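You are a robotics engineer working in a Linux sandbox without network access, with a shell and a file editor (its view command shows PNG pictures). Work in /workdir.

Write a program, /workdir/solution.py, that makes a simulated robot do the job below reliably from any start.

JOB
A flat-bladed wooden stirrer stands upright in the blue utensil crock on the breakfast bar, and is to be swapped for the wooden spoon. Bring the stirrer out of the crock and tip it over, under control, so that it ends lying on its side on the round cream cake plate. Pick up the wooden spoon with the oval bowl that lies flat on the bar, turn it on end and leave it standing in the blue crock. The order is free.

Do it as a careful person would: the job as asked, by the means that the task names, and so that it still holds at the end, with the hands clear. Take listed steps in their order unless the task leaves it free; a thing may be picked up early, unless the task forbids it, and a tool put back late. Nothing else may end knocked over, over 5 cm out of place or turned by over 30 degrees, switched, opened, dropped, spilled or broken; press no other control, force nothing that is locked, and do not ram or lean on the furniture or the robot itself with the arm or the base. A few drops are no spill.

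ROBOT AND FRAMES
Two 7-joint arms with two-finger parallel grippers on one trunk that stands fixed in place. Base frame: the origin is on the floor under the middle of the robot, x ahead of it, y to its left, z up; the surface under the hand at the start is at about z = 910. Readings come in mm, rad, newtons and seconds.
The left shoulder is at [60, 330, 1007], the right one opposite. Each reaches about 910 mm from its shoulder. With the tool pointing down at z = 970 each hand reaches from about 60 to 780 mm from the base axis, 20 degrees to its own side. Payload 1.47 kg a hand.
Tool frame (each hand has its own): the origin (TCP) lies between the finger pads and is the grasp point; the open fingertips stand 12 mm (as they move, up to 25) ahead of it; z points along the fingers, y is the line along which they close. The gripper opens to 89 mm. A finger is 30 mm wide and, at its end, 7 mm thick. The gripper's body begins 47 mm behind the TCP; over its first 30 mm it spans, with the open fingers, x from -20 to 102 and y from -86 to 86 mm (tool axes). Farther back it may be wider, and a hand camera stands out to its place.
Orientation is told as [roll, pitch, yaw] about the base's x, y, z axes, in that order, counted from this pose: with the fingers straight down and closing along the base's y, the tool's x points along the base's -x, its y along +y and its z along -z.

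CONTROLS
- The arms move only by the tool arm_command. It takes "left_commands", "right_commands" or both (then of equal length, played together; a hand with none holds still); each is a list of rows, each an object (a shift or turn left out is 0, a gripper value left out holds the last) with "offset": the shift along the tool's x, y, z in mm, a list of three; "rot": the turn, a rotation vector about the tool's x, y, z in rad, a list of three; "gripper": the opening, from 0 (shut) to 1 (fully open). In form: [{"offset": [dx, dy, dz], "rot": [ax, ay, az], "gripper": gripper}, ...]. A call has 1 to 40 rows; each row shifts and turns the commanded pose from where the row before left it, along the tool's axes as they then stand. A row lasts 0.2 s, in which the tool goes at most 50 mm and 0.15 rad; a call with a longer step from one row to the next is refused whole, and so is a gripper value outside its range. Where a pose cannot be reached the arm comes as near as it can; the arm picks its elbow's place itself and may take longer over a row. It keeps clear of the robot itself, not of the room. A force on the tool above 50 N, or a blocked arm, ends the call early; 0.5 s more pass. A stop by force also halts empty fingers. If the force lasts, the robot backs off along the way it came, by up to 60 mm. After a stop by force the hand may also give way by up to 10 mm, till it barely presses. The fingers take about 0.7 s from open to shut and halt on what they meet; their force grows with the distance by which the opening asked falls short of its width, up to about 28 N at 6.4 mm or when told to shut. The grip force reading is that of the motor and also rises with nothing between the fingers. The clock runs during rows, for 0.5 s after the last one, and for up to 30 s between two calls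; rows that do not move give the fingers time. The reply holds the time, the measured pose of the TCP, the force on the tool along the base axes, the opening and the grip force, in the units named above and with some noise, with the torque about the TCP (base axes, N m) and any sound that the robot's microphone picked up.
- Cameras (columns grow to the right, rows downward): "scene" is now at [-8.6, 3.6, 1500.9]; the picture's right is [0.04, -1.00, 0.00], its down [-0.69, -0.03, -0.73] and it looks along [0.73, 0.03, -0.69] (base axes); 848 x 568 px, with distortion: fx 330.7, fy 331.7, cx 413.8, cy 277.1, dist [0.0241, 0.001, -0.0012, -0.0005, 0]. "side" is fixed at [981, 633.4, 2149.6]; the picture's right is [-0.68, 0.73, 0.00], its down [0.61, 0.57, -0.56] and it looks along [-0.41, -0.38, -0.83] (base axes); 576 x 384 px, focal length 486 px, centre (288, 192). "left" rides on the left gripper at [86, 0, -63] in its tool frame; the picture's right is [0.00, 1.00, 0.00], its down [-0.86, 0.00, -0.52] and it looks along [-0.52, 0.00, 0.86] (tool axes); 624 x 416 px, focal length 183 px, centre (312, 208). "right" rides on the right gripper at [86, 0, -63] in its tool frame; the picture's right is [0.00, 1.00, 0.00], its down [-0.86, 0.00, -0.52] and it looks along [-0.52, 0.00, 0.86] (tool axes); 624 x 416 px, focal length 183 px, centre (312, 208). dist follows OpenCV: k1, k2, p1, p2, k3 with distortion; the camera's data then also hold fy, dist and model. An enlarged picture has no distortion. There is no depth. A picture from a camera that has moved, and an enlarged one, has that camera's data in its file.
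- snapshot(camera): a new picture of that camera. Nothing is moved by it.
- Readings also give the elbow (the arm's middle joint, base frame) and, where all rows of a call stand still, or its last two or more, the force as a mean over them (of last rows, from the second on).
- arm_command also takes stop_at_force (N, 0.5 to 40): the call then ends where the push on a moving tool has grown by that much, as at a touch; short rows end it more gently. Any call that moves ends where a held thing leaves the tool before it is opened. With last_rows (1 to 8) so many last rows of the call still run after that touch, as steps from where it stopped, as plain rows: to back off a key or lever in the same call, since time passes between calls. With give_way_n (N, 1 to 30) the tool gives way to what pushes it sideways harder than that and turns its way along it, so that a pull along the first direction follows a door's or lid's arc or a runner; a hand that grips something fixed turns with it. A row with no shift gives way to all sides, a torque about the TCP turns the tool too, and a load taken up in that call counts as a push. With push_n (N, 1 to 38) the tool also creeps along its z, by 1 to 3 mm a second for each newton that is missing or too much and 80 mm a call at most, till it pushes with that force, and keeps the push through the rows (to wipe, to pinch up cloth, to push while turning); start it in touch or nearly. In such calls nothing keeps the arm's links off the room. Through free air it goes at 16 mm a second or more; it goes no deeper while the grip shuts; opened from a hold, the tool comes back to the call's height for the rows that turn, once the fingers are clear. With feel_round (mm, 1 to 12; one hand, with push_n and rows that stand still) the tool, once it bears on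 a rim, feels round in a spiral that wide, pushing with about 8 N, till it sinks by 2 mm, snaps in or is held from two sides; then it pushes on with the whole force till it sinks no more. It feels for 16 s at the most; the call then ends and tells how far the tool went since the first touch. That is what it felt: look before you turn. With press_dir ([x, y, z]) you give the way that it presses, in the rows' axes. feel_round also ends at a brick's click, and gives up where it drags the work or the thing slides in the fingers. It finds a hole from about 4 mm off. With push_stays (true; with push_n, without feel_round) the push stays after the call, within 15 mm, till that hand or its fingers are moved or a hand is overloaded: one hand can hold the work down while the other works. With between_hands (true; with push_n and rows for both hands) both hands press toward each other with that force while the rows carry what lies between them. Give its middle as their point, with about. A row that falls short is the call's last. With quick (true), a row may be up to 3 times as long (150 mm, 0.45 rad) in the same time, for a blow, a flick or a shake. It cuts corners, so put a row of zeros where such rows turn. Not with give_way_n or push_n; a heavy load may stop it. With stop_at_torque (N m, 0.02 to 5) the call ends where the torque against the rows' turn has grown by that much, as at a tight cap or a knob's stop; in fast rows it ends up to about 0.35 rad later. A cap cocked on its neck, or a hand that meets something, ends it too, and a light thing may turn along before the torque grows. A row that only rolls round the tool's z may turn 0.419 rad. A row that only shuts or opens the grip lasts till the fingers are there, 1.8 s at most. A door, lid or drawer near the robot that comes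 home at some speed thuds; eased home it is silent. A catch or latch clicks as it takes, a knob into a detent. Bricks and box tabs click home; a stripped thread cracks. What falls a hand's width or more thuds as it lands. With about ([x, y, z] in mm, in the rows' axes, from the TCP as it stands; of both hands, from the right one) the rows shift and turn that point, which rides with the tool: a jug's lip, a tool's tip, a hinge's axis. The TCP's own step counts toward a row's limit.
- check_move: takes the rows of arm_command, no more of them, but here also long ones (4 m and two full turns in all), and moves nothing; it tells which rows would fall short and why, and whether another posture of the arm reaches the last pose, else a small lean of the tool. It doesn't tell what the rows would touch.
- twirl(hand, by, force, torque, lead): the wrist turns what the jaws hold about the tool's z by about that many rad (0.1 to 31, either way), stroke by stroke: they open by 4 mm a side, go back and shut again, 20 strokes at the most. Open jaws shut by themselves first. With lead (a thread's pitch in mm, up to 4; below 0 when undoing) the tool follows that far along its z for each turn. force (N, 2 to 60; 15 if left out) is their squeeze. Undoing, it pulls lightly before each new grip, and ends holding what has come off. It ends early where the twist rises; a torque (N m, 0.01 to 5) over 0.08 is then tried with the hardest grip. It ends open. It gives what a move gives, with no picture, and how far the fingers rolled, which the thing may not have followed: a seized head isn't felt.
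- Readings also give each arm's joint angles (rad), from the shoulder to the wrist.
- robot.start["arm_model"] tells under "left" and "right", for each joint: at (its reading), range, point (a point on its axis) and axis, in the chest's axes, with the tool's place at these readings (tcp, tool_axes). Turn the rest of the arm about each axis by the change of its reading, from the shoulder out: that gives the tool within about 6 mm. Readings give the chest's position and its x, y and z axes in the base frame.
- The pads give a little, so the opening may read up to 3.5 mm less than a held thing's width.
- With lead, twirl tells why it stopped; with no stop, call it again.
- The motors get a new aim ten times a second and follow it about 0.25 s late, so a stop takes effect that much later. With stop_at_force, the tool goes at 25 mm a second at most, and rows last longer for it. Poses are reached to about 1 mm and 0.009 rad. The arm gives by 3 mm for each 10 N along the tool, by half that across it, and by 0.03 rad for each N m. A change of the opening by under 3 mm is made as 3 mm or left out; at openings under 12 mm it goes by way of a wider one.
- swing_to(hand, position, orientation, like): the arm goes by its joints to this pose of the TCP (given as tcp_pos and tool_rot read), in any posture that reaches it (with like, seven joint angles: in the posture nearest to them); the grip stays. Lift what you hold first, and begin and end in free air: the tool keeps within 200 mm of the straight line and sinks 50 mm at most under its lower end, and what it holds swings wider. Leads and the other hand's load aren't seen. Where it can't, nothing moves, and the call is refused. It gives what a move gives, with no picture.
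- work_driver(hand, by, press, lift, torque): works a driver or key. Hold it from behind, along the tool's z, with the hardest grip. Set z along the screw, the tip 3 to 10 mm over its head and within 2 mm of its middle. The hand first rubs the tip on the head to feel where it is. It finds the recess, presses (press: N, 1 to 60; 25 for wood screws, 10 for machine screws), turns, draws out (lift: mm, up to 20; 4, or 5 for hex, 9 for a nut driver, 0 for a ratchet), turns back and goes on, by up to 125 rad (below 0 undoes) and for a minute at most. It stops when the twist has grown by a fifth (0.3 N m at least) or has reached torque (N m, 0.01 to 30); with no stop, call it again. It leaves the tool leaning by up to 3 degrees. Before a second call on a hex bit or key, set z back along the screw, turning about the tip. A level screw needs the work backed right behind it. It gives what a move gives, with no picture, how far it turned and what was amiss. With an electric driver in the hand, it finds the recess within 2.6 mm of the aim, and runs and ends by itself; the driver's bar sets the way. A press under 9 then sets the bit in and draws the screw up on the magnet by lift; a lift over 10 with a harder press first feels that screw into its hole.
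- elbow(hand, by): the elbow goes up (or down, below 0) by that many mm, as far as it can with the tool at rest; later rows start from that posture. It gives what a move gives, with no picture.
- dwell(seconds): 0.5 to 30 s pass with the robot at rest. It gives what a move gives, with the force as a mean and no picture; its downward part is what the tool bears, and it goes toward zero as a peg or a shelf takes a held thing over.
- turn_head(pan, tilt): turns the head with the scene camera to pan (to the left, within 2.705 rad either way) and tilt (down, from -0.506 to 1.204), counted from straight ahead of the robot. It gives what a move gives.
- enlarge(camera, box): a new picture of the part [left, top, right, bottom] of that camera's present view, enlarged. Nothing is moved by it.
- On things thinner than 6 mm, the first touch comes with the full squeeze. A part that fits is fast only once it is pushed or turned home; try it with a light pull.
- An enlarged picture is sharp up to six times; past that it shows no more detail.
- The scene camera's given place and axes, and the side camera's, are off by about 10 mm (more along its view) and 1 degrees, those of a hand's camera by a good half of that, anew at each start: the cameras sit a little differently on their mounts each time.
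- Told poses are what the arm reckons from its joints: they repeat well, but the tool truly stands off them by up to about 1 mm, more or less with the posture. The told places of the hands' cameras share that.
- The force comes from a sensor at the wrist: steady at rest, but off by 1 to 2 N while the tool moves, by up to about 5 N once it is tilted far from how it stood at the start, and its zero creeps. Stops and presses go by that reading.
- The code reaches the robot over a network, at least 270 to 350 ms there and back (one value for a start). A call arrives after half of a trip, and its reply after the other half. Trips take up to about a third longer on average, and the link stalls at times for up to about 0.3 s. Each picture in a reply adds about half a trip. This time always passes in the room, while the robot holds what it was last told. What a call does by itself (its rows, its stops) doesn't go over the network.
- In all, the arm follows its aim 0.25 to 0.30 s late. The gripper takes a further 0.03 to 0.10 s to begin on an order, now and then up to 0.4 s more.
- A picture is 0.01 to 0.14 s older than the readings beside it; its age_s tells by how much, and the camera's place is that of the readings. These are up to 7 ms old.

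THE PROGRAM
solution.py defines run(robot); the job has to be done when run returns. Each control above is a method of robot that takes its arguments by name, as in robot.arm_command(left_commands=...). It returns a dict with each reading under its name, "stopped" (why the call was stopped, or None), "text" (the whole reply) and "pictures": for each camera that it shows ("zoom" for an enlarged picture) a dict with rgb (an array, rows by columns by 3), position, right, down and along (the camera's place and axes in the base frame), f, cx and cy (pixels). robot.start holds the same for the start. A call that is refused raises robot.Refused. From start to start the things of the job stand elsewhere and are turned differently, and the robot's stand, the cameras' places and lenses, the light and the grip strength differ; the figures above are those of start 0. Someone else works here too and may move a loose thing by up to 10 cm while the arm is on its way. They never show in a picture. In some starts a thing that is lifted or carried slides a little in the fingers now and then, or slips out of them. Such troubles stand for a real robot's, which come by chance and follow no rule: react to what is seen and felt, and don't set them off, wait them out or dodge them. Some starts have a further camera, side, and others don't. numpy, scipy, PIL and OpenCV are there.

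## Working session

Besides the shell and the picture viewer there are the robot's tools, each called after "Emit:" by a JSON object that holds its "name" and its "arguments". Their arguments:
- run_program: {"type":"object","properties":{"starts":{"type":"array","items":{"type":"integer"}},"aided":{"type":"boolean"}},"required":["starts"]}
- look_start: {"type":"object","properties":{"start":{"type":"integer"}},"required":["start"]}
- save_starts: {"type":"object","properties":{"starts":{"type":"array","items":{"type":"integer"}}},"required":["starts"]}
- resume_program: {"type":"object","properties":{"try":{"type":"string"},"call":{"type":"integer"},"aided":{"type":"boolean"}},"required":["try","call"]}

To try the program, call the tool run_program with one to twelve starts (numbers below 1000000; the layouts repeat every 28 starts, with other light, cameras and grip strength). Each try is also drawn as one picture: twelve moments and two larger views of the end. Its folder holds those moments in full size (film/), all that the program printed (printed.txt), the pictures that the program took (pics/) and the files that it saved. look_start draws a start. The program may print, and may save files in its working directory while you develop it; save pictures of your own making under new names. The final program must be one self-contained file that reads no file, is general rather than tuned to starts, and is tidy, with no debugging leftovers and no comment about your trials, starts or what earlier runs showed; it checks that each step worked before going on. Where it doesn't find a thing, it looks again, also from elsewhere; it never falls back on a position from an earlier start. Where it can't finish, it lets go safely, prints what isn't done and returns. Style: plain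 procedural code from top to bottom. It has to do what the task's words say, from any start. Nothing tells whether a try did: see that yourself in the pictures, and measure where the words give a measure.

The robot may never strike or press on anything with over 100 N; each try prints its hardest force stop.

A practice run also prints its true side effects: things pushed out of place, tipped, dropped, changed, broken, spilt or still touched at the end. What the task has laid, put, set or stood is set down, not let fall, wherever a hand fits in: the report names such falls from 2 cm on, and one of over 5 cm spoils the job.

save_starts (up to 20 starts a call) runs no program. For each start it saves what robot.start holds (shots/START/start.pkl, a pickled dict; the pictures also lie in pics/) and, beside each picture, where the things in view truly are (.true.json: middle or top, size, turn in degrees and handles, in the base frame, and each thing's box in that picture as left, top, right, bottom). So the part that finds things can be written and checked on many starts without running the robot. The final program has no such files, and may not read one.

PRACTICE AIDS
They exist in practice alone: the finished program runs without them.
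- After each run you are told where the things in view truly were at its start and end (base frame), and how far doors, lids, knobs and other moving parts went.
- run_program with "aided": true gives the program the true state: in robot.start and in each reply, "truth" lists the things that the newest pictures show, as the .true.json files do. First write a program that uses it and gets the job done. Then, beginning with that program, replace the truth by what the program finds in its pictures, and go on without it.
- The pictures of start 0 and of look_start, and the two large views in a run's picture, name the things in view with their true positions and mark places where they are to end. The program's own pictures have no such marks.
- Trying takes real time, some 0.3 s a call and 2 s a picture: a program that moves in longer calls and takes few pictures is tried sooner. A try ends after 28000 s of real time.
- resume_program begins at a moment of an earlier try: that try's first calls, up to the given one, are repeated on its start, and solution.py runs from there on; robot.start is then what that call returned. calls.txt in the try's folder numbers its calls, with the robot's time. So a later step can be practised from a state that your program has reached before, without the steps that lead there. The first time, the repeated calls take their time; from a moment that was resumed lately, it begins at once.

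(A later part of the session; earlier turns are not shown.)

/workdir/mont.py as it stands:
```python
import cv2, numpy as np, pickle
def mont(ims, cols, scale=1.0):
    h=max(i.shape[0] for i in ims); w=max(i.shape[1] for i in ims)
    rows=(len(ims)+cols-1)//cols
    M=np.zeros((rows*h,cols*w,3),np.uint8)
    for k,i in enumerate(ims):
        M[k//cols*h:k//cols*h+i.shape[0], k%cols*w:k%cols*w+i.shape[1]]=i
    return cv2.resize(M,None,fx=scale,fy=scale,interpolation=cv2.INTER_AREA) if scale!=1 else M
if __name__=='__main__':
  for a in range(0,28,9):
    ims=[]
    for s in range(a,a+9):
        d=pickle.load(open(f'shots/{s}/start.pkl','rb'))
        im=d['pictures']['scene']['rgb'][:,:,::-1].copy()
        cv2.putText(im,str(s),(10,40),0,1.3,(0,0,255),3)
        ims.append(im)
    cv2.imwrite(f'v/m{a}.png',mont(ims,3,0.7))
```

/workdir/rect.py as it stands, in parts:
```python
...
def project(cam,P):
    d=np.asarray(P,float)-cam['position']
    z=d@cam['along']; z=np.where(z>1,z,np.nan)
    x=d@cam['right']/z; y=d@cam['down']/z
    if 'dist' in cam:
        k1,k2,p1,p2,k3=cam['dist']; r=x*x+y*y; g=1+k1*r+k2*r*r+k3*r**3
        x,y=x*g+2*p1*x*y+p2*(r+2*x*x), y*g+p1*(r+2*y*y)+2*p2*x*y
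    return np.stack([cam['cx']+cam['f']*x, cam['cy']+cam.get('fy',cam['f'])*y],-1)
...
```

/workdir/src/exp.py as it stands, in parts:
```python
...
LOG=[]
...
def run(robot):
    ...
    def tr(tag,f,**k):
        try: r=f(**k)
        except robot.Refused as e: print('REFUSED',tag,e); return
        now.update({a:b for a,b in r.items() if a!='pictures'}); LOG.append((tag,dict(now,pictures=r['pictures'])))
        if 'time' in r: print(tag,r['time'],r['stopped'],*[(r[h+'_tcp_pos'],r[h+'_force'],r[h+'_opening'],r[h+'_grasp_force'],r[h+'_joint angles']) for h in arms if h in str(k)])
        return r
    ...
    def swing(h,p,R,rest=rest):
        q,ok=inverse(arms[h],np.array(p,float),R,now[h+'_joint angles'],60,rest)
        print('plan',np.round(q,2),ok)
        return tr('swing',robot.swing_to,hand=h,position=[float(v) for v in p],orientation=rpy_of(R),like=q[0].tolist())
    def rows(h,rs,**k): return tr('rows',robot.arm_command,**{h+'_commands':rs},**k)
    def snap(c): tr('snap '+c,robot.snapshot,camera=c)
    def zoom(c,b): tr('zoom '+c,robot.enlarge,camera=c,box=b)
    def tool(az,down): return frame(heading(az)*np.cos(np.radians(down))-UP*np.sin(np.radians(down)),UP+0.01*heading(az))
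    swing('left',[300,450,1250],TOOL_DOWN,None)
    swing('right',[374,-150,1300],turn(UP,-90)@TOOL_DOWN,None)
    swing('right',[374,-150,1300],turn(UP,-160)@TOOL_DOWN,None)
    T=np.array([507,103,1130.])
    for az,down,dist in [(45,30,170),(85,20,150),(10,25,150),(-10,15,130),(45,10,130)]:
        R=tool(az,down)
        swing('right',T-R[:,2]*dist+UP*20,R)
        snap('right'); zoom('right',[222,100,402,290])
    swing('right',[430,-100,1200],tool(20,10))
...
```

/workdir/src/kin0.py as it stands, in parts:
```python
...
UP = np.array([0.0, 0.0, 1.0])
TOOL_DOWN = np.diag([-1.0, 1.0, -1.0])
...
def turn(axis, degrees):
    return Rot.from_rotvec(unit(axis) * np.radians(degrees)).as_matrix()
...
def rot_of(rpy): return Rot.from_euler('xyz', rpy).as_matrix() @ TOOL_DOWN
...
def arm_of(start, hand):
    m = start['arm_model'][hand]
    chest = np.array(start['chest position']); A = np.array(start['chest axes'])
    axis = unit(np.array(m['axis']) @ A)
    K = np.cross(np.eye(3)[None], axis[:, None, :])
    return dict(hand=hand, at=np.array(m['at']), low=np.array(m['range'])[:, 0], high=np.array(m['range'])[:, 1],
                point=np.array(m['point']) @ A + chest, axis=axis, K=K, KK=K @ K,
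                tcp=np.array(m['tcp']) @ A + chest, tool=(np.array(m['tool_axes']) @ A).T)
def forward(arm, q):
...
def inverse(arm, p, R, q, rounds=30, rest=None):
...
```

View /workdir/v/a.png

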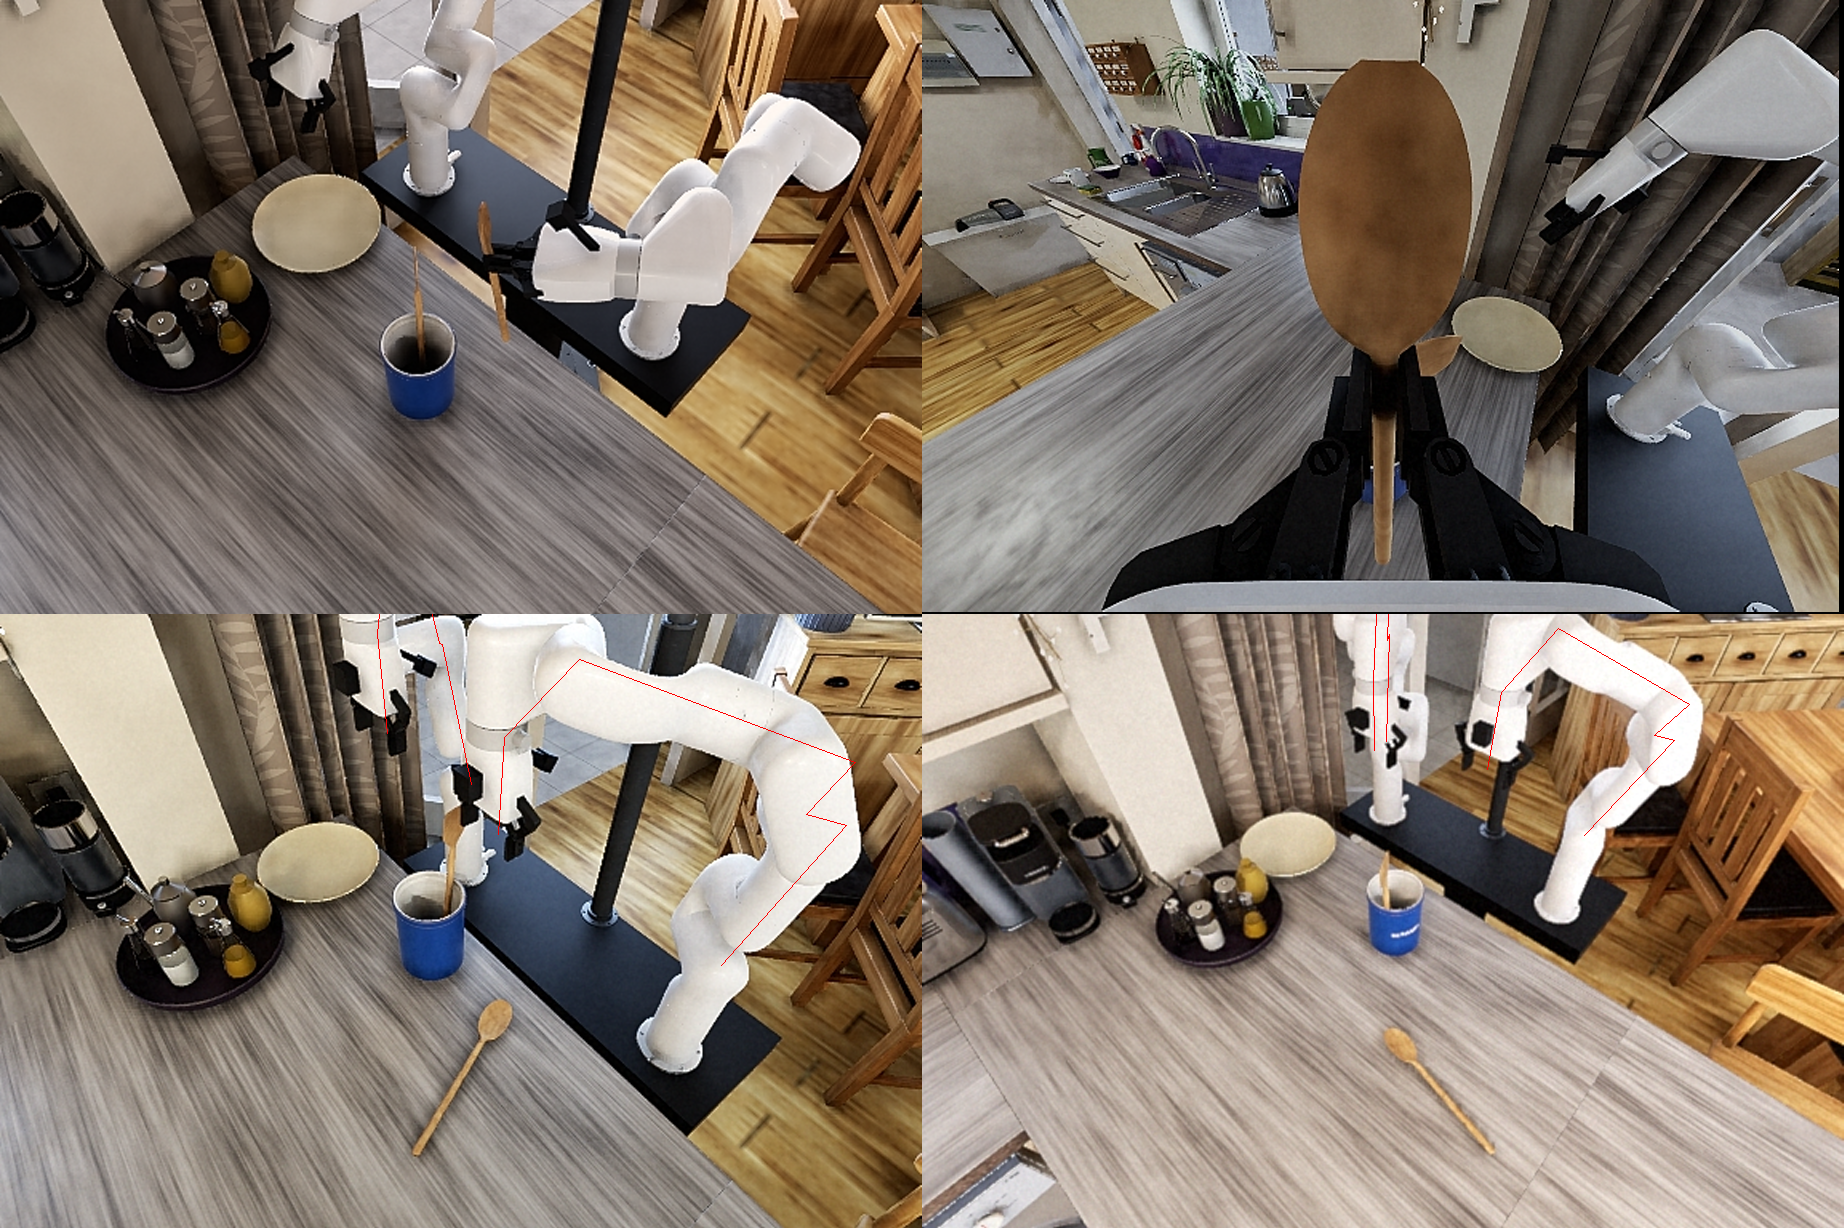

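```bash
cd /workdir; python3 - <<'E'
s=open('src/exp.py').read()
head=s[:s.index("    swing('left',[300,450,1250]")]
open('src/exphead.py','w').write(head)
E
cat > src/exp2.py <<'E'
    def pose(h): return np.array(now[h+'_tcp_pos']),rot_of(now[h+'_tool_rot'])
    def glide(h,p,R,mm=40,rad=0.12):
        p0,R0=pose(h); w=Rot.from_matrix(R0.T@R).as_rotvec(); p=np.array(p,float)
        n=int(np.ceil(max(np.linalg.norm(p-p0)/mm,np.linalg.norm(w)/rad,1)))
        rs=[];q=now[h+'_joint angles']
        for i in range(n):
            Ri=R0@Rot.from_rotvec(w*i/n).as_matrix()
            rs.append(dict(offset=(Ri.T@(p-p0)/n).tolist(),rot=(w/n).tolist()))
            q,ok=inverse(arms[h],p0+(p-p0)*(i+1)/n,R0@Rot.from_rotvec(w*(i+1)/n).as_matrix(),q,4)
        print('pred',n,np.round(q,2),ok); rows(h,rs)
    for pan,tilt in [(-1.1,0.5),(-1.7,0.5),(-2.3,0.5),(-1.6,-0.1),(1.2,0.5),(2.2,0.5),(0,-0.3)]:
        tr('head',robot.turn_head,pan=pan,tilt=tilt); snap('scene')
    tr('head',robot.turn_head,pan=0,tilt=0.7)
    glide('right',[330,-200,1300],turn(UP,-90)@TOOL_DOWN); snap('right')
    glide('right',[330,-100,1350],turn(UP,-90)@turn([0,1,0],-25)@TOOL_DOWN); snap('right')
    glide('right',[330,-200,1300],turn(UP,-90)@TOOL_DOWN)
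    glide('right',[400,-250,1250],tool(10,60))
    glide('left',[450,380,1250],turn(UP,-100)@TOOL_DOWN)
    glide('left',[500,330,1300],tool(0,60))
    glide('left',[550,250,1330],tool(-30,0))
    glide('left',[600,250,1330],tool(-70,10))
    glide('left',[550,350,1300],tool(20,10))
    glide('left',[500,330,1300],tool(0,60))
    p,R=pose('left'); q0=np.array(now['left_joint angles'])
    for d3 in (0.15,0.3,0.5,0.8,0,-0.2,-0.4,-0.7):
        swing('left',p,R,q0+np.array([-1,0,1,0,0,0,0])*d3)
    tr('elbow left',robot.elbow,hand='left',by=30)
    tr('elbow left',robot.elbow,hand='left',by=-40)
    tr('elbow left',robot.elbow,hand='left',by=100)
    tr('elbow left',robot.elbow,hand='left',by=-30)
    pickle.dump(LOG,open('log.pkl','wb'))
E
cat src/kin0.py src/exphead.py src/exp2.py > solution.py
```

```text
(no output)
```

Emit:
{"name": "run_program", "arguments": {"starts": [0], "aided": true}}

```text
start 0: the program ran to its end; ended at 56 s after 39 calls; force stops 0; side effects: none; picture: runs/005_start0/film.png
truly, at the start (base frame, mm): wooden spatula middle [513.0, 110.0, 1068.0], turned -132.0 degrees; cake plate middle [427.0, -283.0, 919.0], turned -3.0 degrees; wooden spoon middle [520.0, 379.0, 918.0], turned -162.0 degrees; utensil crock middle [548.0, 142.0, 990.0], turned 2.0 degrees; honey pot middle [647.0, -264.0, 975.0], turned 180.0 degrees; oil cruet middle [716.0, -178.0, 985.0], turned 180.0 degrees; pepper grinder middle [725.0, -241.0, 979.0], turned 180.0 degrees
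truly, at the end (base frame, mm): wooden spatula middle [513.0, 110.0, 1068.0], turned -132.0 degrees; cake plate middle [427.0, -283.0, 919.0], turned -3.0 degrees; wooden spoon middle [520.0, 379.0, 918.0], turned -162.0 degrees; utensil crock middle [548.0, 142.0, 990.0], turned 2.0 degrees; honey pot middle [647.0, -264.0, 975.0], turned 180.0 degrees; pepper grinder middle [725.0, -241.0, 979.0], turned 180.0 degrees; oil cruet middle [716.0, -178.0, 985.0], turned 180.0 degrees
3], 88.8, 0.1, [2.457, -1.161, -0.417, 1.314, -1.133, 2.719, -3.068])
pred 23 [[ 1.3  -0.69 -0.83  1.74 -2.95 -0.34 -2.95]] [False]
rows 39.3 None ([401.8, 324.6, 1247.5], [0.0, 0.3, -0.4], 88.8, 0.1, [2.457, -1.161, -0.417, 1.314, -1.133, 2.719, -3.068])
pred 26 [[ 1.6  -0.69 -1.29  1.62  0.6   0.99 -1.28]] [ True]
rows 41.7 None ([448.2, 307.2, 1266.8], [-0.3, 0.5, -0.4], 88.8, 0.0, [2.761, -0.817, -0.787, 0.326, -1.204, 2.752, -2.916])
pred 23 [[ 1.14 -0.85 -0.61  2.27 -1.86  1.09 -2.95]] [False]
rows 42.9 None ([448.3, 307.3, 1266.5], [-0.2, 0.4, -0.4], 88.8, 0.1, [2.761, -0.819, -0.785, 0.326, -1.204, 2.752, -2.915])
pred 23 [[ 2.26 -1.19 -0.44  1.61 -1.59  2.28 -2.95]] [False]
rows 44.4 None ([448.3, 307.9, 1264.1], [-0.3, 0.2, -0.2], 88.8, 0.0, [2.721, -0.84, -0.834, 0.391, -1.105, 2.735, -2.93])
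plan [[ 2.73 -0.85 -0.79  0.39 -1.14  2.75 -2.92]] [ True]
REFUSED swing it found no way there; nothing moved
plan [[ 2.74 -0.85 -0.75  0.38 -1.19  2.76 -2.92]] [ True]
REFUSED swing it found no way there; nothing moved
plan [[ 2.76 -0.85 -0.69  0.37 -1.26  2.77 -2.92]] [ True]
REFUSED swing it found no way there; nothing moved
plan [[ 2.78 -0.85 -0.61  0.36 -1.36  2.79 -2.92]] [ True]
REFUSED swing it found no way there; nothing moved
plan [[ 2.71 -0.84 -0.82  0.4  -1.1   2.73 -2.92]] [ True]
swing 47.1 None ([448.3, 307.9, 1264.0], [-0.2, 0.3, -0.4], 88.8, 0.1, [2.721, -0.84, -0.834, 0.391, -1.105, 2.735, -2.93])
plan [[ 2.73 -0.83 -0.86  0.37 -1.1   2.74 -2.95]] [ True]
swing 48.2 None ([448.3, 307.9, 1264.0], [-0.2, 0.2, -0.2], 88.8, 0.2, [2.721, -0.84, -0.834, 0.391, -1.105, 2.735, -2.93])
plan [[ 2.76 -0.79 -0.97  0.3  -1.07  2.73 -2.95]] [False]
swing 49.4 None ([448.2, 307.9, 1264.0], [-0.1, 0.3, -0.3], 88.8, 0.0, [2.705, -0.848, -0.831, 0.414, -1.084, 2.728, -2.913])
plan [[ 2.77 -0.76 -1.13  0.27 -0.97  2.72 -2.95]] [False]
swing 50.7 None ([448.3, 308.1, 1263.9], [0.1, 0.2, -0.3], 88.8, 0.2, [2.7, -0.848, -0.841, 0.421, -1.068, 2.724, -2.911])
elbow left 51.9 None ([448.2, 307.9, 1264.0], [0.0, 0.3, 0.1], 88.8, 0.1, [2.7, -0.848, -0.841, 0.421, -1.068, 2.724, -2.911])
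elbow left 53.1 None ([448.2, 307.9, 1264.0], [-0.1, 0.4, -0.3], 88.8, 0.0, [2.7, -0.848, -0.841, 0.421, -1.068, 2.724, -2.911])
elbow left 54.2 None ([448.2, 307.9, 1264.0], [0.0, 0.4, -0.2], 88.8, 0.0, [2.7, -0.848, -0.841, 0.421, -1.068, 2.724, -2.911])
elbow left 55.4 None ([448.2, 307.9, 1264.0], [0.0, 0.4, -0.2], 88.8, 0.0, [2.7, -0.848, -0.841, 0.421, -1.068, 2.724, -2.911])
```

```bash
cd /workdir; grep -v '^head' runs/005_start0/printed.txt | head -16 | cut -c1-260; python3 - <<'E'
import pickle,cv2
from mont import mont
L=pickle.load(open('runs/005_start0/log.pkl','rb'))
ims=[]
for k,(t,r) in enumerate(L):
    for c,p in r['pictures'].items():
        im=p['rgb'][:,:,::-1].copy(); im=cv2.resize(im,(624,416)); cv2.putText(im,f'{k} {t}',(5,25),0,.8,(0,0,255),2); ims.append(im)
cv2.imwrite('v/a.png',mont(ims,3))
E
```

```text
pred 14 [[ 0.65 -0.28 -0.13  1.3  -0.04  2.12 -1.07]] [ True]
rows 24.5 None ([329.8, -200.1, 1300.1], [0.0, 0.0, -0.2], 88.8, 0.1, [0.625, -0.281, -0.119, 1.304, -0.035, 2.114, -1.075])
pred 4 [[ 0.98  0.46  0.01  0.23 -0.52  2.74 -1.02]] [False]
rows 26.8 None ([328.9, -133.7, 1331.3], [-0.3, -0.8, -0.1], 88.8, 0.1, [0.846, 0.335, 0.003, 0.365, -0.396, 2.628, -1.051])
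pred 3 [[ 0.65  0.78  0.1   0.05 -0.56  3.   -1.41]] [False]
rows 29.0 None ([329.0, -200.0, 1299.8], [-0.1, 0.1, 0.1], 88.8, 0.0, [0.503, -0.276, -0.037, 1.302, -0.01, 2.117, -1.108])
pred 13 [[ 0.12 -0.71  0.07  2.02  0.04  1.31  0.01]] [ True]
rows 32.5 None ([400.5, -250.6, 1250.4], [0.7, -0.7, -0.2], 88.8, 0.0, [0.112, -0.714, 0.073, 2.023, 0.047, 1.304, 0.009])
pred 15 [[ 2.57 -1.18 -0.28  1.15 -1.61  2.88 -2.95]] [False]
rows 36.2 None ([401.7, 324.5, 1247.6], [-0.3, 0.4, -0.2], 88.8, 0.1, [2.457, -1.159, -0.417, 1.314, -1.133, 2.717, -3.061])
pred 18 [[ 2.29 -1.2  -0.42  1.59 -1.6   2.32 -2.95]] [False]
rows 38.1 None ([401.8, 324.5, 1247.5], [-0.2, 0.1, -0.3], 88.8, 0.1, [2.457, -1.161, -0.417, 1.314, -1.133, 2.719, -3.068])
pred 23 [[ 1.3  -0.69 -0.83  1.74 -2.95 -0.34 -2.95]] [False]
rows 39.3 None ([401.8, 324.6, 1247.5], [0.0, 0.3, -0.4], 88.8, 0.1, [2.457, -1.161, -0.417, 1.314, -1.133, 2.719, -3.068])
pred 26 [[ 1.6  -0.69 -1.29  1.62  0.6   0.99 -1.28]] [ True]
rows 41.7 None ([448.2, 307.2, 1266.8], [-0.3, 0.5, -0.4], 88.8, 0.0, [2.761, -0.817, -0.787, 0.326, -1.204, 2.752, -2.916])
```

View /workdir/v/a.png

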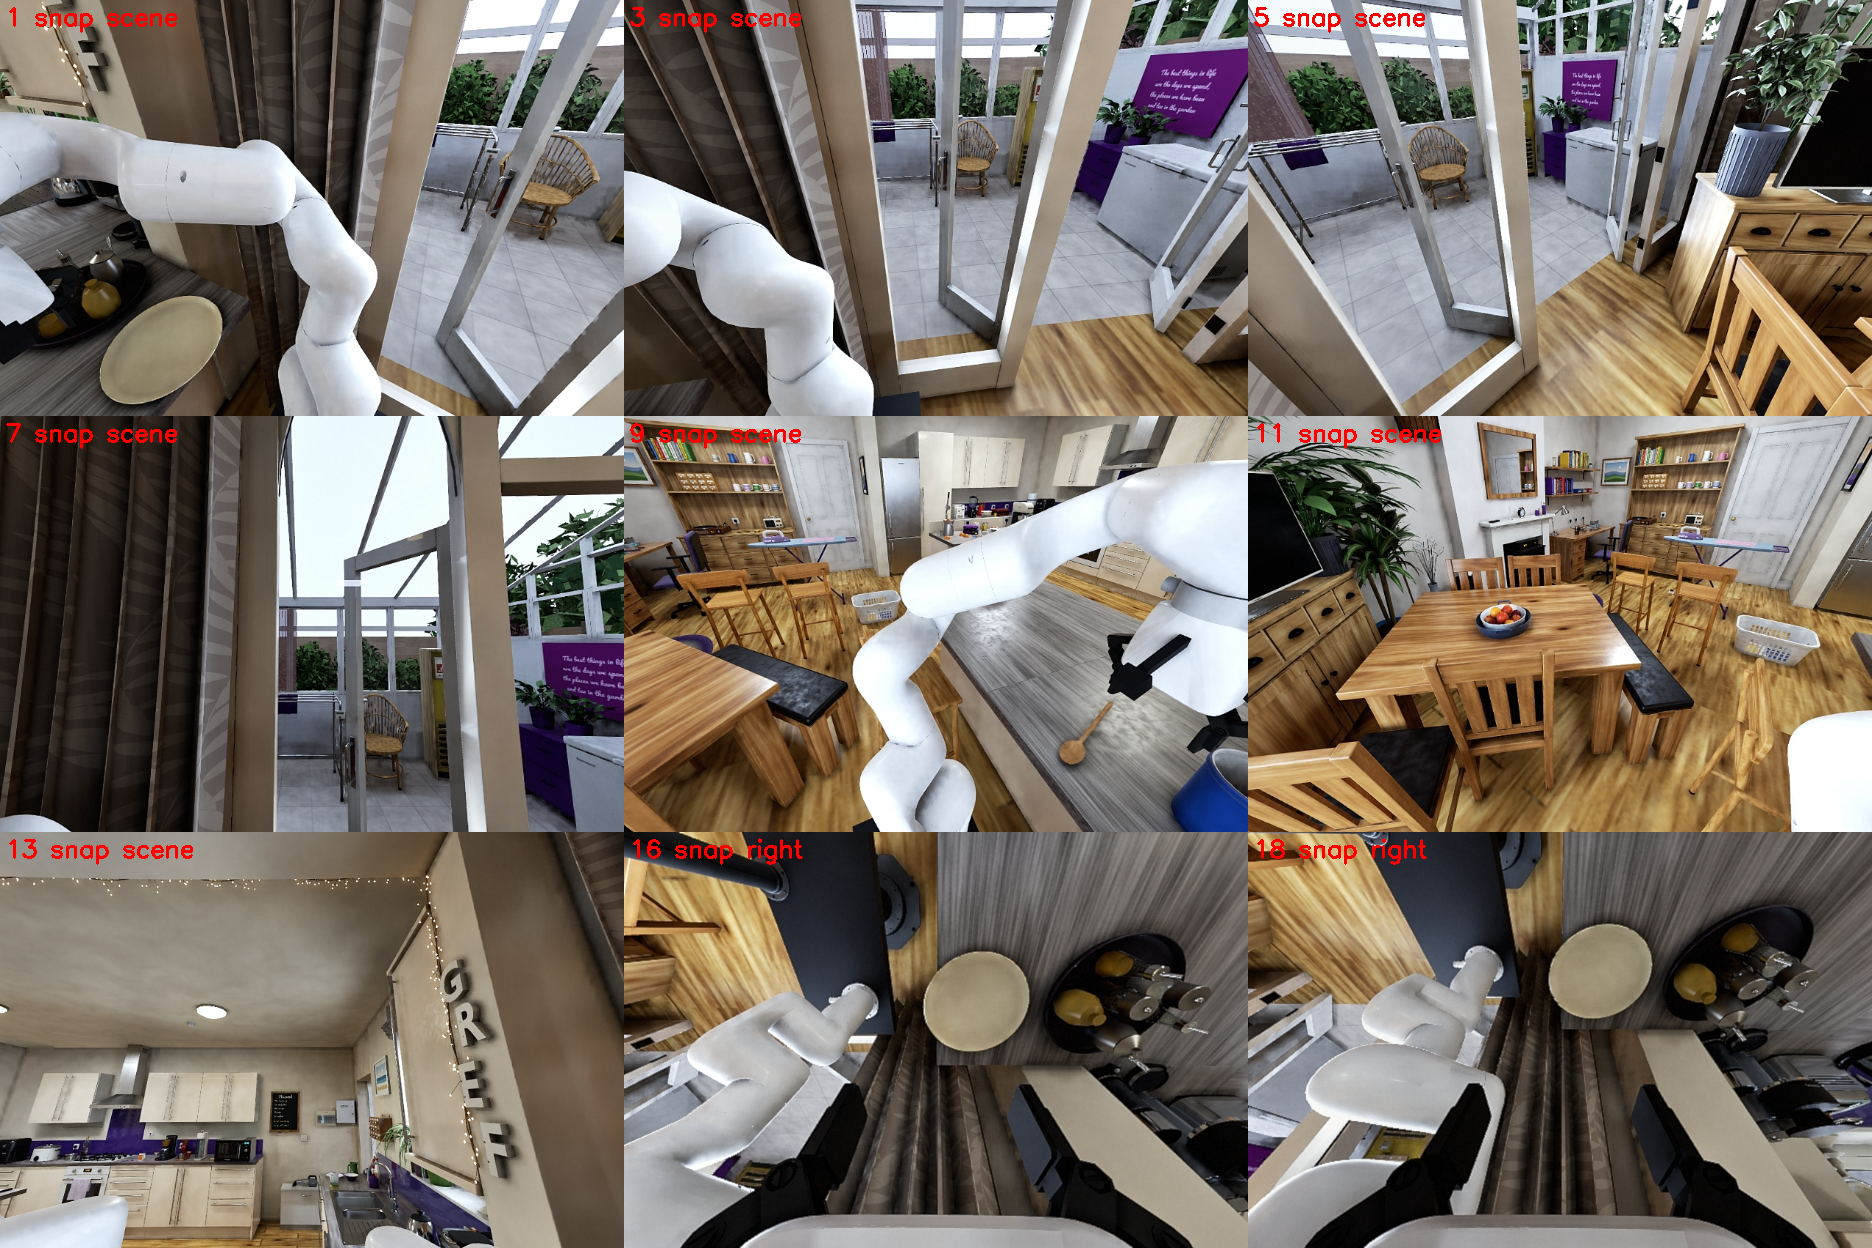

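```bash
cd /workdir; python3 - <<'E'
s=open('src/exp2.py').read()
s=s[:s.index("    for pan,tilt")]+'''
    glide('left',[400,330,1280],turn(UP,100)@TOOL_DOWN)
    glide('left',[500,330,1300],tool(0,60))
    glide('left',[550,250,1330],tool(-30,0))
    glide('left',[600,250,1330],tool(-70,10))
    glide('left',[550,350,1300],tool(20,10))
    glide('left',[560,330,1250],tool(0,25))
    p,R=pose('left'); q0=np.array(now['left_joint angles'])
    for d3 in (0.15,0.3,0.5,0.8,1.2,0,-0.2,-0.4,-0.7):
        swing('left',p,R,q0+np.array([-1,0,1,0,0,0,0])*d3); print(now['left_elbow'])
    for by in (30,-40,100,-10,-10):
        tr('elbow left',robot.elbow,hand='left',by=by); print(now['left_elbow'],now['left_joint angles'])
    tr('head',robot.turn_head,pan=0.9,tilt=0.5); snap('scene'); snap('side')
    pickle.dump(LOG,open('log.pkl','wb'))
'''
open('src/exp3.py','w').write(s)
E
cat src/kin0.py src/exphead.py src/exp3.py > solution.py
```

```text
(no output)
```

Emit:
{"name": "run_program", "arguments": {"starts": [0], "aided": true}}

```text
start 0: the program ran to its end; ended at 40 s after 23 calls; force stops 0; side effects: none; picture: runs/006_start0/film.png
truly, at the start (base frame, mm): wooden spatula middle [513.0, 110.0, 1068.0], turned -132.0 degrees; cake plate middle [427.0, -283.0, 919.0], turned -3.0 degrees; wooden spoon middle [520.0, 379.0, 918.0], turned -162.0 degrees; utensil crock middle [548.0, 142.0, 990.0], turned 2.0 degrees; honey pot middle [647.0, -264.0, 975.0], turned 180.0 degrees; oil cruet middle [716.0, -178.0, 985.0], turned 180.0 degrees; pepper grinder middle [725.0, -241.0, 979.0], turned 180.0 degrees
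truly, at the end (base frame, mm): wooden spatula middle [513.0, 110.0, 1068.0], turned -132.0 degrees; cake plate middle [427.0, -283.0, 919.0], turned -3.0 degrees; wooden spoon middle [520.0, 379.0, 918.0], turned -162.0 degrees; utensil crock middle [548.0, 142.0, 990.0], turned 2.0 degrees; honey pot middle [647.0, -264.0, 975.0], turned 180.0 degrees; oil cruet middle [716.0, -178.0, 985.0], turned 180.0 degrees; pepper grinder middle [725.0, -241.0, 979.0], turned 180.0 degrees
6.0, 312.0, 1283.9]
plan [[-0.22 -0.55  0.2   2.32  0.35  0.24 -0.26]] [ True]
swing 21.6 None ([560.0, 330.5, 1250.9], [-0.2, -0.1, 0.1], 88.8, 0.1, [-0.192, -0.552, 0.18, 2.323, 0.309, 0.239, -0.227])
[-46.0, 299.9, 1284.1]
plan [[-0.34 -0.57  0.31  2.31  0.52  0.27 -0.38]] [ True]
swing 22.9 None ([560.0, 330.3, 1251.5], [-0.4, 0.6, -0.3], 88.8, 0.1, [-0.351, -0.569, 0.321, 2.304, 0.543, 0.274, -0.398])
[-43.0, 275.1, 1280.9]
plan [[-0.54 -0.61  0.46  2.28  0.78  0.34 -0.56]] [ True]
swing 24.2 None ([560.0, 330.0, 1251.2], [-0.1, -0.1, -0.1], 88.8, 0.2, [-0.497, -0.595, 0.436, 2.283, 0.73, 0.323, -0.534])
[-39.0, 250.9, 1276.1]
plan [[-0.05 -0.55  0.05  2.33  0.08  0.22 -0.06]] [ True]
swing 26.1 None ([559.7, 330.8, 1251.0], [-0.2, 0.2, 0.0], 88.8, 0.1, [-0.051, -0.546, 0.047, 2.33, 0.063, 0.227, -0.038])
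[-47.0, 321.8, 1284.9]
plan [[ 0.01 -0.55 -0.01  2.33 -0.02  0.22  0.02]] [ True]
swing 27.3 None ([559.7, 330.4, 1251.0], [-0.4, 0.1, -0.1], 88.8, 0.0, [-0.007, -0.545, 0.005, 2.33, -0.01, 0.225, 0.017])
[-46.9, 329.0, 1285.0]
plan [[ 0.07 -0.55 -0.07  2.33 -0.13  0.23  0.1 ]] [ True]
swing 28.5 None ([559.7, 330.4, 1251.0], [-0.1, 0.3, 0.2], 88.8, 0.1, [0.044, -0.546, -0.044, 2.33, -0.094, 0.227, 0.08])
[-46.8, 337.1, 1285.0]
plan [[ 0.17 -0.55 -0.17  2.32 -0.29  0.24  0.22]] [ True]
swing 29.8 None ([559.7, 330.4, 1250.9], [-0.2, 0.0, 0.0], 88.8, 0.0, [0.141, -0.548, -0.136, 2.325, -0.255, 0.236, 0.201])
[-46.0, 352.0, 1284.0]
elbow left 31.0 None ([559.8, 330.3, 1251.0], [-0.4, 0.0, -0.1], 88.8, 0.0, [0.141, -0.548, -0.136, 2.325, -0.253, 0.236, 0.199])
[-46.0, 352.0, 1284.0] [0.141, -0.548, -0.136, 2.325, -0.253, 0.236, 0.199]
elbow left 32.9 None ([560.0, 330.9, 1250.3], [0.2, 0.7, -0.2], 88.8, 0.0, [0.946, -0.764, -0.696, 2.225, -1.189, 0.585, 0.831])
[-14.1, 491.1, 1245.9] [0.946, -0.764, -0.696, 2.225, -1.189, 0.585, 0.831]
elbow left 34.6 None ([560.0, 330.2, 1250.3], [-0.3, 0.4, -0.3], 88.8, 0.1, [0.288, -0.56, -0.267, 2.309, -0.475, 0.265, 0.363])
[-44.1, 375.2, 1281.9] [0.288, -0.56, -0.267, 2.309, -0.475, 0.265, 0.363]
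elbow left 36.0 None ([559.8, 330.2, 1250.7], [-0.4, 0.0, -0.5], 88.8, 0.0, [0.475, -0.592, -0.417, 2.285, -0.719, 0.323, 0.541])
[-40.0, 405.2, 1277.0] [0.475, -0.592, -0.417, 2.285, -0.719, 0.323, 0.541]
elbow left 37.3 None ([559.8, 330.4, 1250.8], [-0.6, 0.2, -0.1], 88.8, 0.1, [0.623, -0.63, -0.524, 2.264, -0.885, 0.386, 0.653])
[-35.1, 430.9, 1271.0] [0.623, -0.63, -0.524, 2.264, -0.885, 0.386, 0.653]
head 39.2 None
```

```bash
cd /workdir; sed -e 's/\[[-0-9., ]*\], 88.8, 0.[0-9],//' runs/006_start0/printed.txt | head -24 | cut -c1-200
```

```text
pred 15 [[ 0.58 -0.23 -0.43  1.31 -0.11  2.04 -1.29]] [ True]
rows 3.9 None ([399.6, 330.8, 1280.6],  [0.557, -0.229, -0.419, 1.307, -0.098, 2.042, -1.29])
pred 13 [[ 0.31 -0.37 -0.21  1.63 -0.13  1.36  0.09]] [ True]
rows 7.5 None ([500.1, 329.0, 1299.7],  [0.295, -0.368, -0.197, 1.627, -0.12, 1.353, 0.08])
pred 10 [[ 1.09 -0.79 -0.72  2.36  0.13 -0.15 -0.61]] [ True]
rows 10.3 None ([549.8, 249.2, 1330.5],  [1.096, -0.789, -0.728, 2.358, 0.059, -0.145, -0.552])
pred 6 [[ 1.78 -1.07 -1.12  1.65 -0.01  0.87 -0.92]] [ True]
rows 12.5 None ([600.5, 251.1, 1330.4],  [1.78, -1.056, -1.121, 1.644, 0.007, 0.873, -0.925])
pred 14 [[-0.74 -0.72  0.58  2.37 -0.03  0.02  0.41]] [ True]
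rows 16.3 None ([550.1, 348.8, 1298.9],  [-0.742, -0.721, 0.588, 2.375, -0.014, 0.012, 0.394])
pred 4 [[-0.04 -0.55  0.04  2.34  0.07  0.22 -0.05]] [ True]
rows 18.0 None ([559.9, 330.4, 1251.1],  [-0.052, -0.545, 0.049, 2.33, 0.082, 0.225, -0.056])
plan [[-0.1  -0.55  0.09  2.33  0.16  0.23 -0.11]] [ True]
swing 19.2 None ([560.1, 330.4, 1250.9],  [-0.084, -0.546, 0.08, 2.33, 0.134, 0.227, -0.096])
[-46.9, 316.8, 1285.1]
plan [[-0.15 -0.55  0.14  2.33  0.24  0.23 -0.17]] [ True]
swing 20.4 None ([560.0, 330.5, 1250.9],  [-0.117, -0.546, 0.11, 2.328, 0.187, 0.229, -0.134])
[-46.0, 312.0, 1283.9]
plan [[-0.22 -0.55  0.2   2.32  0.35  0.24 -0.26]] [ True]
swing 21.6 None ([560.0, 330.5, 1250.9],  [-0.192, -0.552, 0.18, 2.323, 0.309, 0.239, -0.227])
[-46.0, 299.9, 1284.1]
plan [[-0.34 -0.57  0.31  2.31  0.52  0.27 -0.38]] [ True]
swing 22.9 None ([560.0, 330.3, 1251.5],  [-0.351, -0.569, 0.321, 2.304, 0.543, 0.274, -0.398])
[-43.0, 275.1, 1280.9]
```

```bash
cd /workdir; python3 - <<'E'
s=open('src/exp2.py').read()
s=s[:s.index("    for pan,tilt")]+'''
    glide('right',[330,-200,1300],turn(UP,-90)@TOOL_DOWN)
    glide('right',[400,-250,1250],tool(0,60))
    rows('right',[dict(gripper=0)])
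    for x,az in [(660,-45),(480,-60),(400,-70),(320,-75),(240,-85)]:
        glide('right',[x,-425,1150],tool(az,35))
        p,R=pose('right')
        r=rows('right',[dict(offset=(R.T@[0,-3,0]).tolist())]*40,stop_at_force=3)
        p,R=pose('right'); print('TIP',p+R[:,2]*25, 'corner', min((p+R@[a,b,25])[1] for a in (-13,13) for b in (-7,7)))
        glide('right',[x,-425,1150],tool(az,35))
    glide('right',[400,-250,1250],tool(0,60))
    tr('head',robot.turn_head,pan=-1.4,tilt=0.6); snap('scene'); snap('side')
    glide('left',[350,150,1280],turn(UP,90)@TOOL_DOWN)
    glide('left',[330,50,1250],tool(-80,20)); snap('left')
    glide('right',[450,-280,1150],tool(0,10)); snap('left'); snap('scene'); snap('side')
    pickle.dump(LOG,open('log.pkl','wb'))
'''
open('src/exp3.py','w').write(s)
E
cat src/kin0.py src/exphead.py src/exp3.py > solution.py
```

```text
(no output)
```

Emit:
{"name": "run_program", "arguments": {"starts": [0], "aided": true}}

```text
start 0: the program ran to its end; ended at 79 s after 29 calls; force stops 0; side effects: none; picture: runs/007_start0/film.png
truly, at the start (base frame, mm): wooden spatula middle [513.0, 110.0, 1068.0], turned -132.0 degrees; cake plate middle [427.0, -283.0, 919.0], turned -3.0 degrees; wooden spoon middle [520.0, 379.0, 918.0], turned -162.0 degrees; utensil crock middle [548.0, 142.0, 990.0], turned 2.0 degrees; honey pot middle [647.0, -264.0, 975.0], turned 180.0 degrees; oil cruet middle [716.0, -178.0, 985.0], turned 180.0 degrees; pepper grinder middle [725.0, -241.0, 979.0], turned 180.0 degrees
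truly, at the end (base frame, mm): wooden spatula middle [513.0, 110.0, 1068.0], turned -132.0 degrees; cake plate middle [427.0, -283.0, 919.0], turned -3.0 degrees; wooden spoon middle [520.0, 379.0, 918.0], turned -162.0 degrees; pot of utensils top [548.0, 142.0, 920.0], turned 2.0 degrees; honey pot middle [647.0, -264.0, 975.0], turned 180.0 degrees; pepper grinder middle [725.0, -241.0, 979.0], turned 180.0 degrees; oil cruet middle [716.0, -178.0, 985.0], turned 180.0 degrees; utensil crock middle [548.0, 142.0, 990.0], turned 2.0 degrees; oil pourer middle [773.0, -350.0, 980.0], turned 136.0 degrees; cruet tray middle [750.0, -265.0, 923.0], turned 180.0 degrees; salt grinder middle [806.0, -222.0, 979.0], turned 180.0 degrees; vinegar cruet middle [839.0, -281.0, 985.0], turned 180.0 degrees
truly, parts that move: pod chamber lid turns from 0 (shut) to 85 (open) degrees: -0 at the start, -0 to -0 on the way, -0 at the end
 -0.85, 0.988, 1.358])
TIP [ 407.21444948 -541.31060029 1135.5211845 ] corner -550.7368008911271
pred 3 [[-0.26 -0.74  0.37  2.41 -0.72  1.2   1.47]] [ True]
rows 40.0 None ([400.4, -424.9, 1149.2], [-1.1, -1.2, -2.1], 0.0, 23.0, [-0.267, -0.744, 0.374, 2.417, -0.714, 1.189, 1.47])
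pred 3 [[-0.2  -0.99  0.37  2.53 -0.64  1.36  1.42]] [ True]
rows 41.5 None ([319.8, -425.2, 1150.0], [-1.1, -1.4, -1.9], 0.0, 22.8, [-0.204, -0.995, 0.367, 2.536, -0.642, 1.353, 1.422])
rows 49.1 stopped in row 34 (right hand): the force on the tool changed by as much as was asked; the commanded pose now lies on the row's line, as far along as the tool got ([319.9, -521.5, 1151.0], [-1.4, -0.7, -2.3], 0.0, 22.6, [-0.267, -0.984, 0.103, 2.592, -0.834, 1.157, 1.319])
TIP [ 325.25248065 -541.31248221 1136.72356839] corner -550.303950119078
pred 3 [[-0.2  -0.98  0.37  2.53 -0.64  1.36  1.43]] [ True]
rows 50.6 None ([319.9, -424.8, 1149.9], [-1.1, -1.7, -2.4], 0.0, 22.9, [-0.208, -0.983, 0.372, 2.525, -0.639, 1.363, 1.424])
pred 2 [[-0.2  -1.17  0.41  2.57 -0.58  1.59  1.42]] [ True]
rows 51.9 None ([239.9, -426.2, 1150.0], [-1.5, -1.1, -2.0], 0.0, 22.7, [-0.201, -1.18, 0.408, 2.571, -0.578, 1.588, 1.415])
rows 59.4 stopped in row 34 (right hand): the force on the tool changed by as much as was asked; the commanded pose now lies on the row's line, as far along as the tool got ([238.9, -521.5, 1148.8], [-1.2, -0.5, -2.0], 0.0, 22.0, [-0.246, -1.185, 0.124, 2.656, -0.812, 1.401, 1.326])
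TIP [ 240.73584599 -541.89735909 1134.46202902] corner -549.9545390559147
pred 3 [[-0.2  -1.17  0.41  2.57 -0.58  1.59  1.42]] [ True]
rows 60.9 None ([240.6, -424.9, 1149.8], [-1.4, -0.9, -2.4], 0.0, 22.7, [-0.209, -1.173, 0.415, 2.566, -0.572, 1.588, 1.421])
pred 13 [[ 0.43 -0.7  -0.04  2.01 -0.22  1.34  0.38]] [ True]
rows 64.4 None ([399.8, -250.2, 1251.0], [0.0, -1.0, 0.5], 0.0, 22.1, [0.424, -0.7, -0.044, 2.009, -0.22, 1.34, 0.377])
head 66.7 None
pred 14 [[ 0.73 -0.2  -0.13  1.31 -0.03  2.03 -0.99]] [ True]
rows 71.4 None ([349.7, 149.7, 1279.8], [-0.2, 0.4, -0.2], 88.8, 0.1, [0.709, -0.201, -0.117, 1.307, -0.026, 2.035, -0.983])
pred 11 [[ 0.83 -0.87 -0.24  2.43  0.89  0.78 -1.21]] [ True]
rows 74.5 None ([330.0, 50.9, 1249.9], [-0.1, 0.2, -0.2], 88.8, 0.1, [0.846, -0.869, -0.253, 2.433, 0.887, 0.778, -1.208])
pred 8 [[-0.35 -0.96  0.23  2.96 -0.67 -0.39  0.79]] [ True]
rows 77.5 None ([449.0, -279.4, 1149.0], [1.0, -1.3, -1.1], 0.0, 22.4, [-0.33, -0.963, 0.223, 2.969, -0.661, -0.375, 0.773])
```

```bash
cd /workdir; grep -E 'TIP|stopped|False' runs/007_start0/printed.txt | cut -c1-130
```

```text
rows 15.4 stopped in row 13 (right hand): the force on the tool changed by as much as was asked; the commanded pose now lies on th
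TIP [ 675.24098725 -471.26237408 1136.60316729] corner -481.4457829015077
rows 28.0 stopped in row 40 (right hand): the force on the tool changed by as much as was asked; the commanded pose now lies on th
TIP [ 490.76053301 -560.7241093  1136.16202902] corner -570.6794184307322
rows 38.5 stopped in row 35 (right hand): the force on the tool changed by as much as was asked; the commanded pose now lies on th
TIP [ 407.21444948 -541.31060029 1135.5211845 ] corner -550.7368008911271
rows 49.1 stopped in row 34 (right hand): the force on the tool changed by as much as was asked; the commanded pose now lies on th
TIP [ 325.25248065 -541.31248221 1136.72356839] corner -550.303950119078
rows 59.4 stopped in row 34 (right hand): the force on the tool changed by as much as was asked; the commanded pose now lies on th
TIP [ 240.73584599 -541.89735909 1134.46202902] corner -549.9545390559147
```

```bash
cd /workdir; cat > skel.py <<'E'
from ba import *
from mont import mont
d=pickle.load(open('shots/0/start.pkl','rb'))
L=pickle.load(open('runs/007_start0/log.pkl','rb')); L5=pickle.load(open('runs/005_start0/log.pkl','rb'))
def draw(r,c,sc=1):
    cam=r['pictures'][c]; im=cv2.resize(cam['rgb'][:,:,::-1],None,fx=sc,fy=sc,interpolation=cv2.INTER_CUBIC).copy()
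    for h in ('right',):
        a=arm_of(d,h); p,R,pts,ax=forward(a,r[h+'_joint angles']); pts=pts[0]; ax=ax[0]
        F=pts[4]-342.5*ax[4]
        P=np.r_[pts[[0,2,3]],[F],pts[[4,6]],p]
        def pl(P,col):
            uv=project(cam,P)
            if np.isfinite(uv).all(): cv2.polylines(im,[(uv*sc).astype(np.int32)],False,col,1)
        for i in range(len(P)-1): pl(P[i:i+2],(0,0,255))
        for c0,k in ((pts[0],1),(pts[3],3),(F,3),(pts[4],5)):
            for t in (-100,-50,50,100):
                uv=project(cam,c0+t*ax[k])
                if np.isfinite(uv).all(): cv2.circle(im,tuple((uv*sc).astype(int).tolist()),3,(0,200,0) if t>0 else (255,0,0),-1)
            pl(np.array([c0-100*ax[k],c0+100*ax[k]]),(0,200,200))
    return im
ims=[]
for t,r in L:
    for c in r['pictures']:
        if c!='side': ims.append(draw(r,c,1 if c=='scene' else 1.36))
ims.append(draw(L5[16][1],'right',1.36)); ims.append(draw(L5[1][1],'scene'))
cv2.imwrite('v/a.png',mont(ims,2))
E
python3 skel.py
```

```text
(no output)
```

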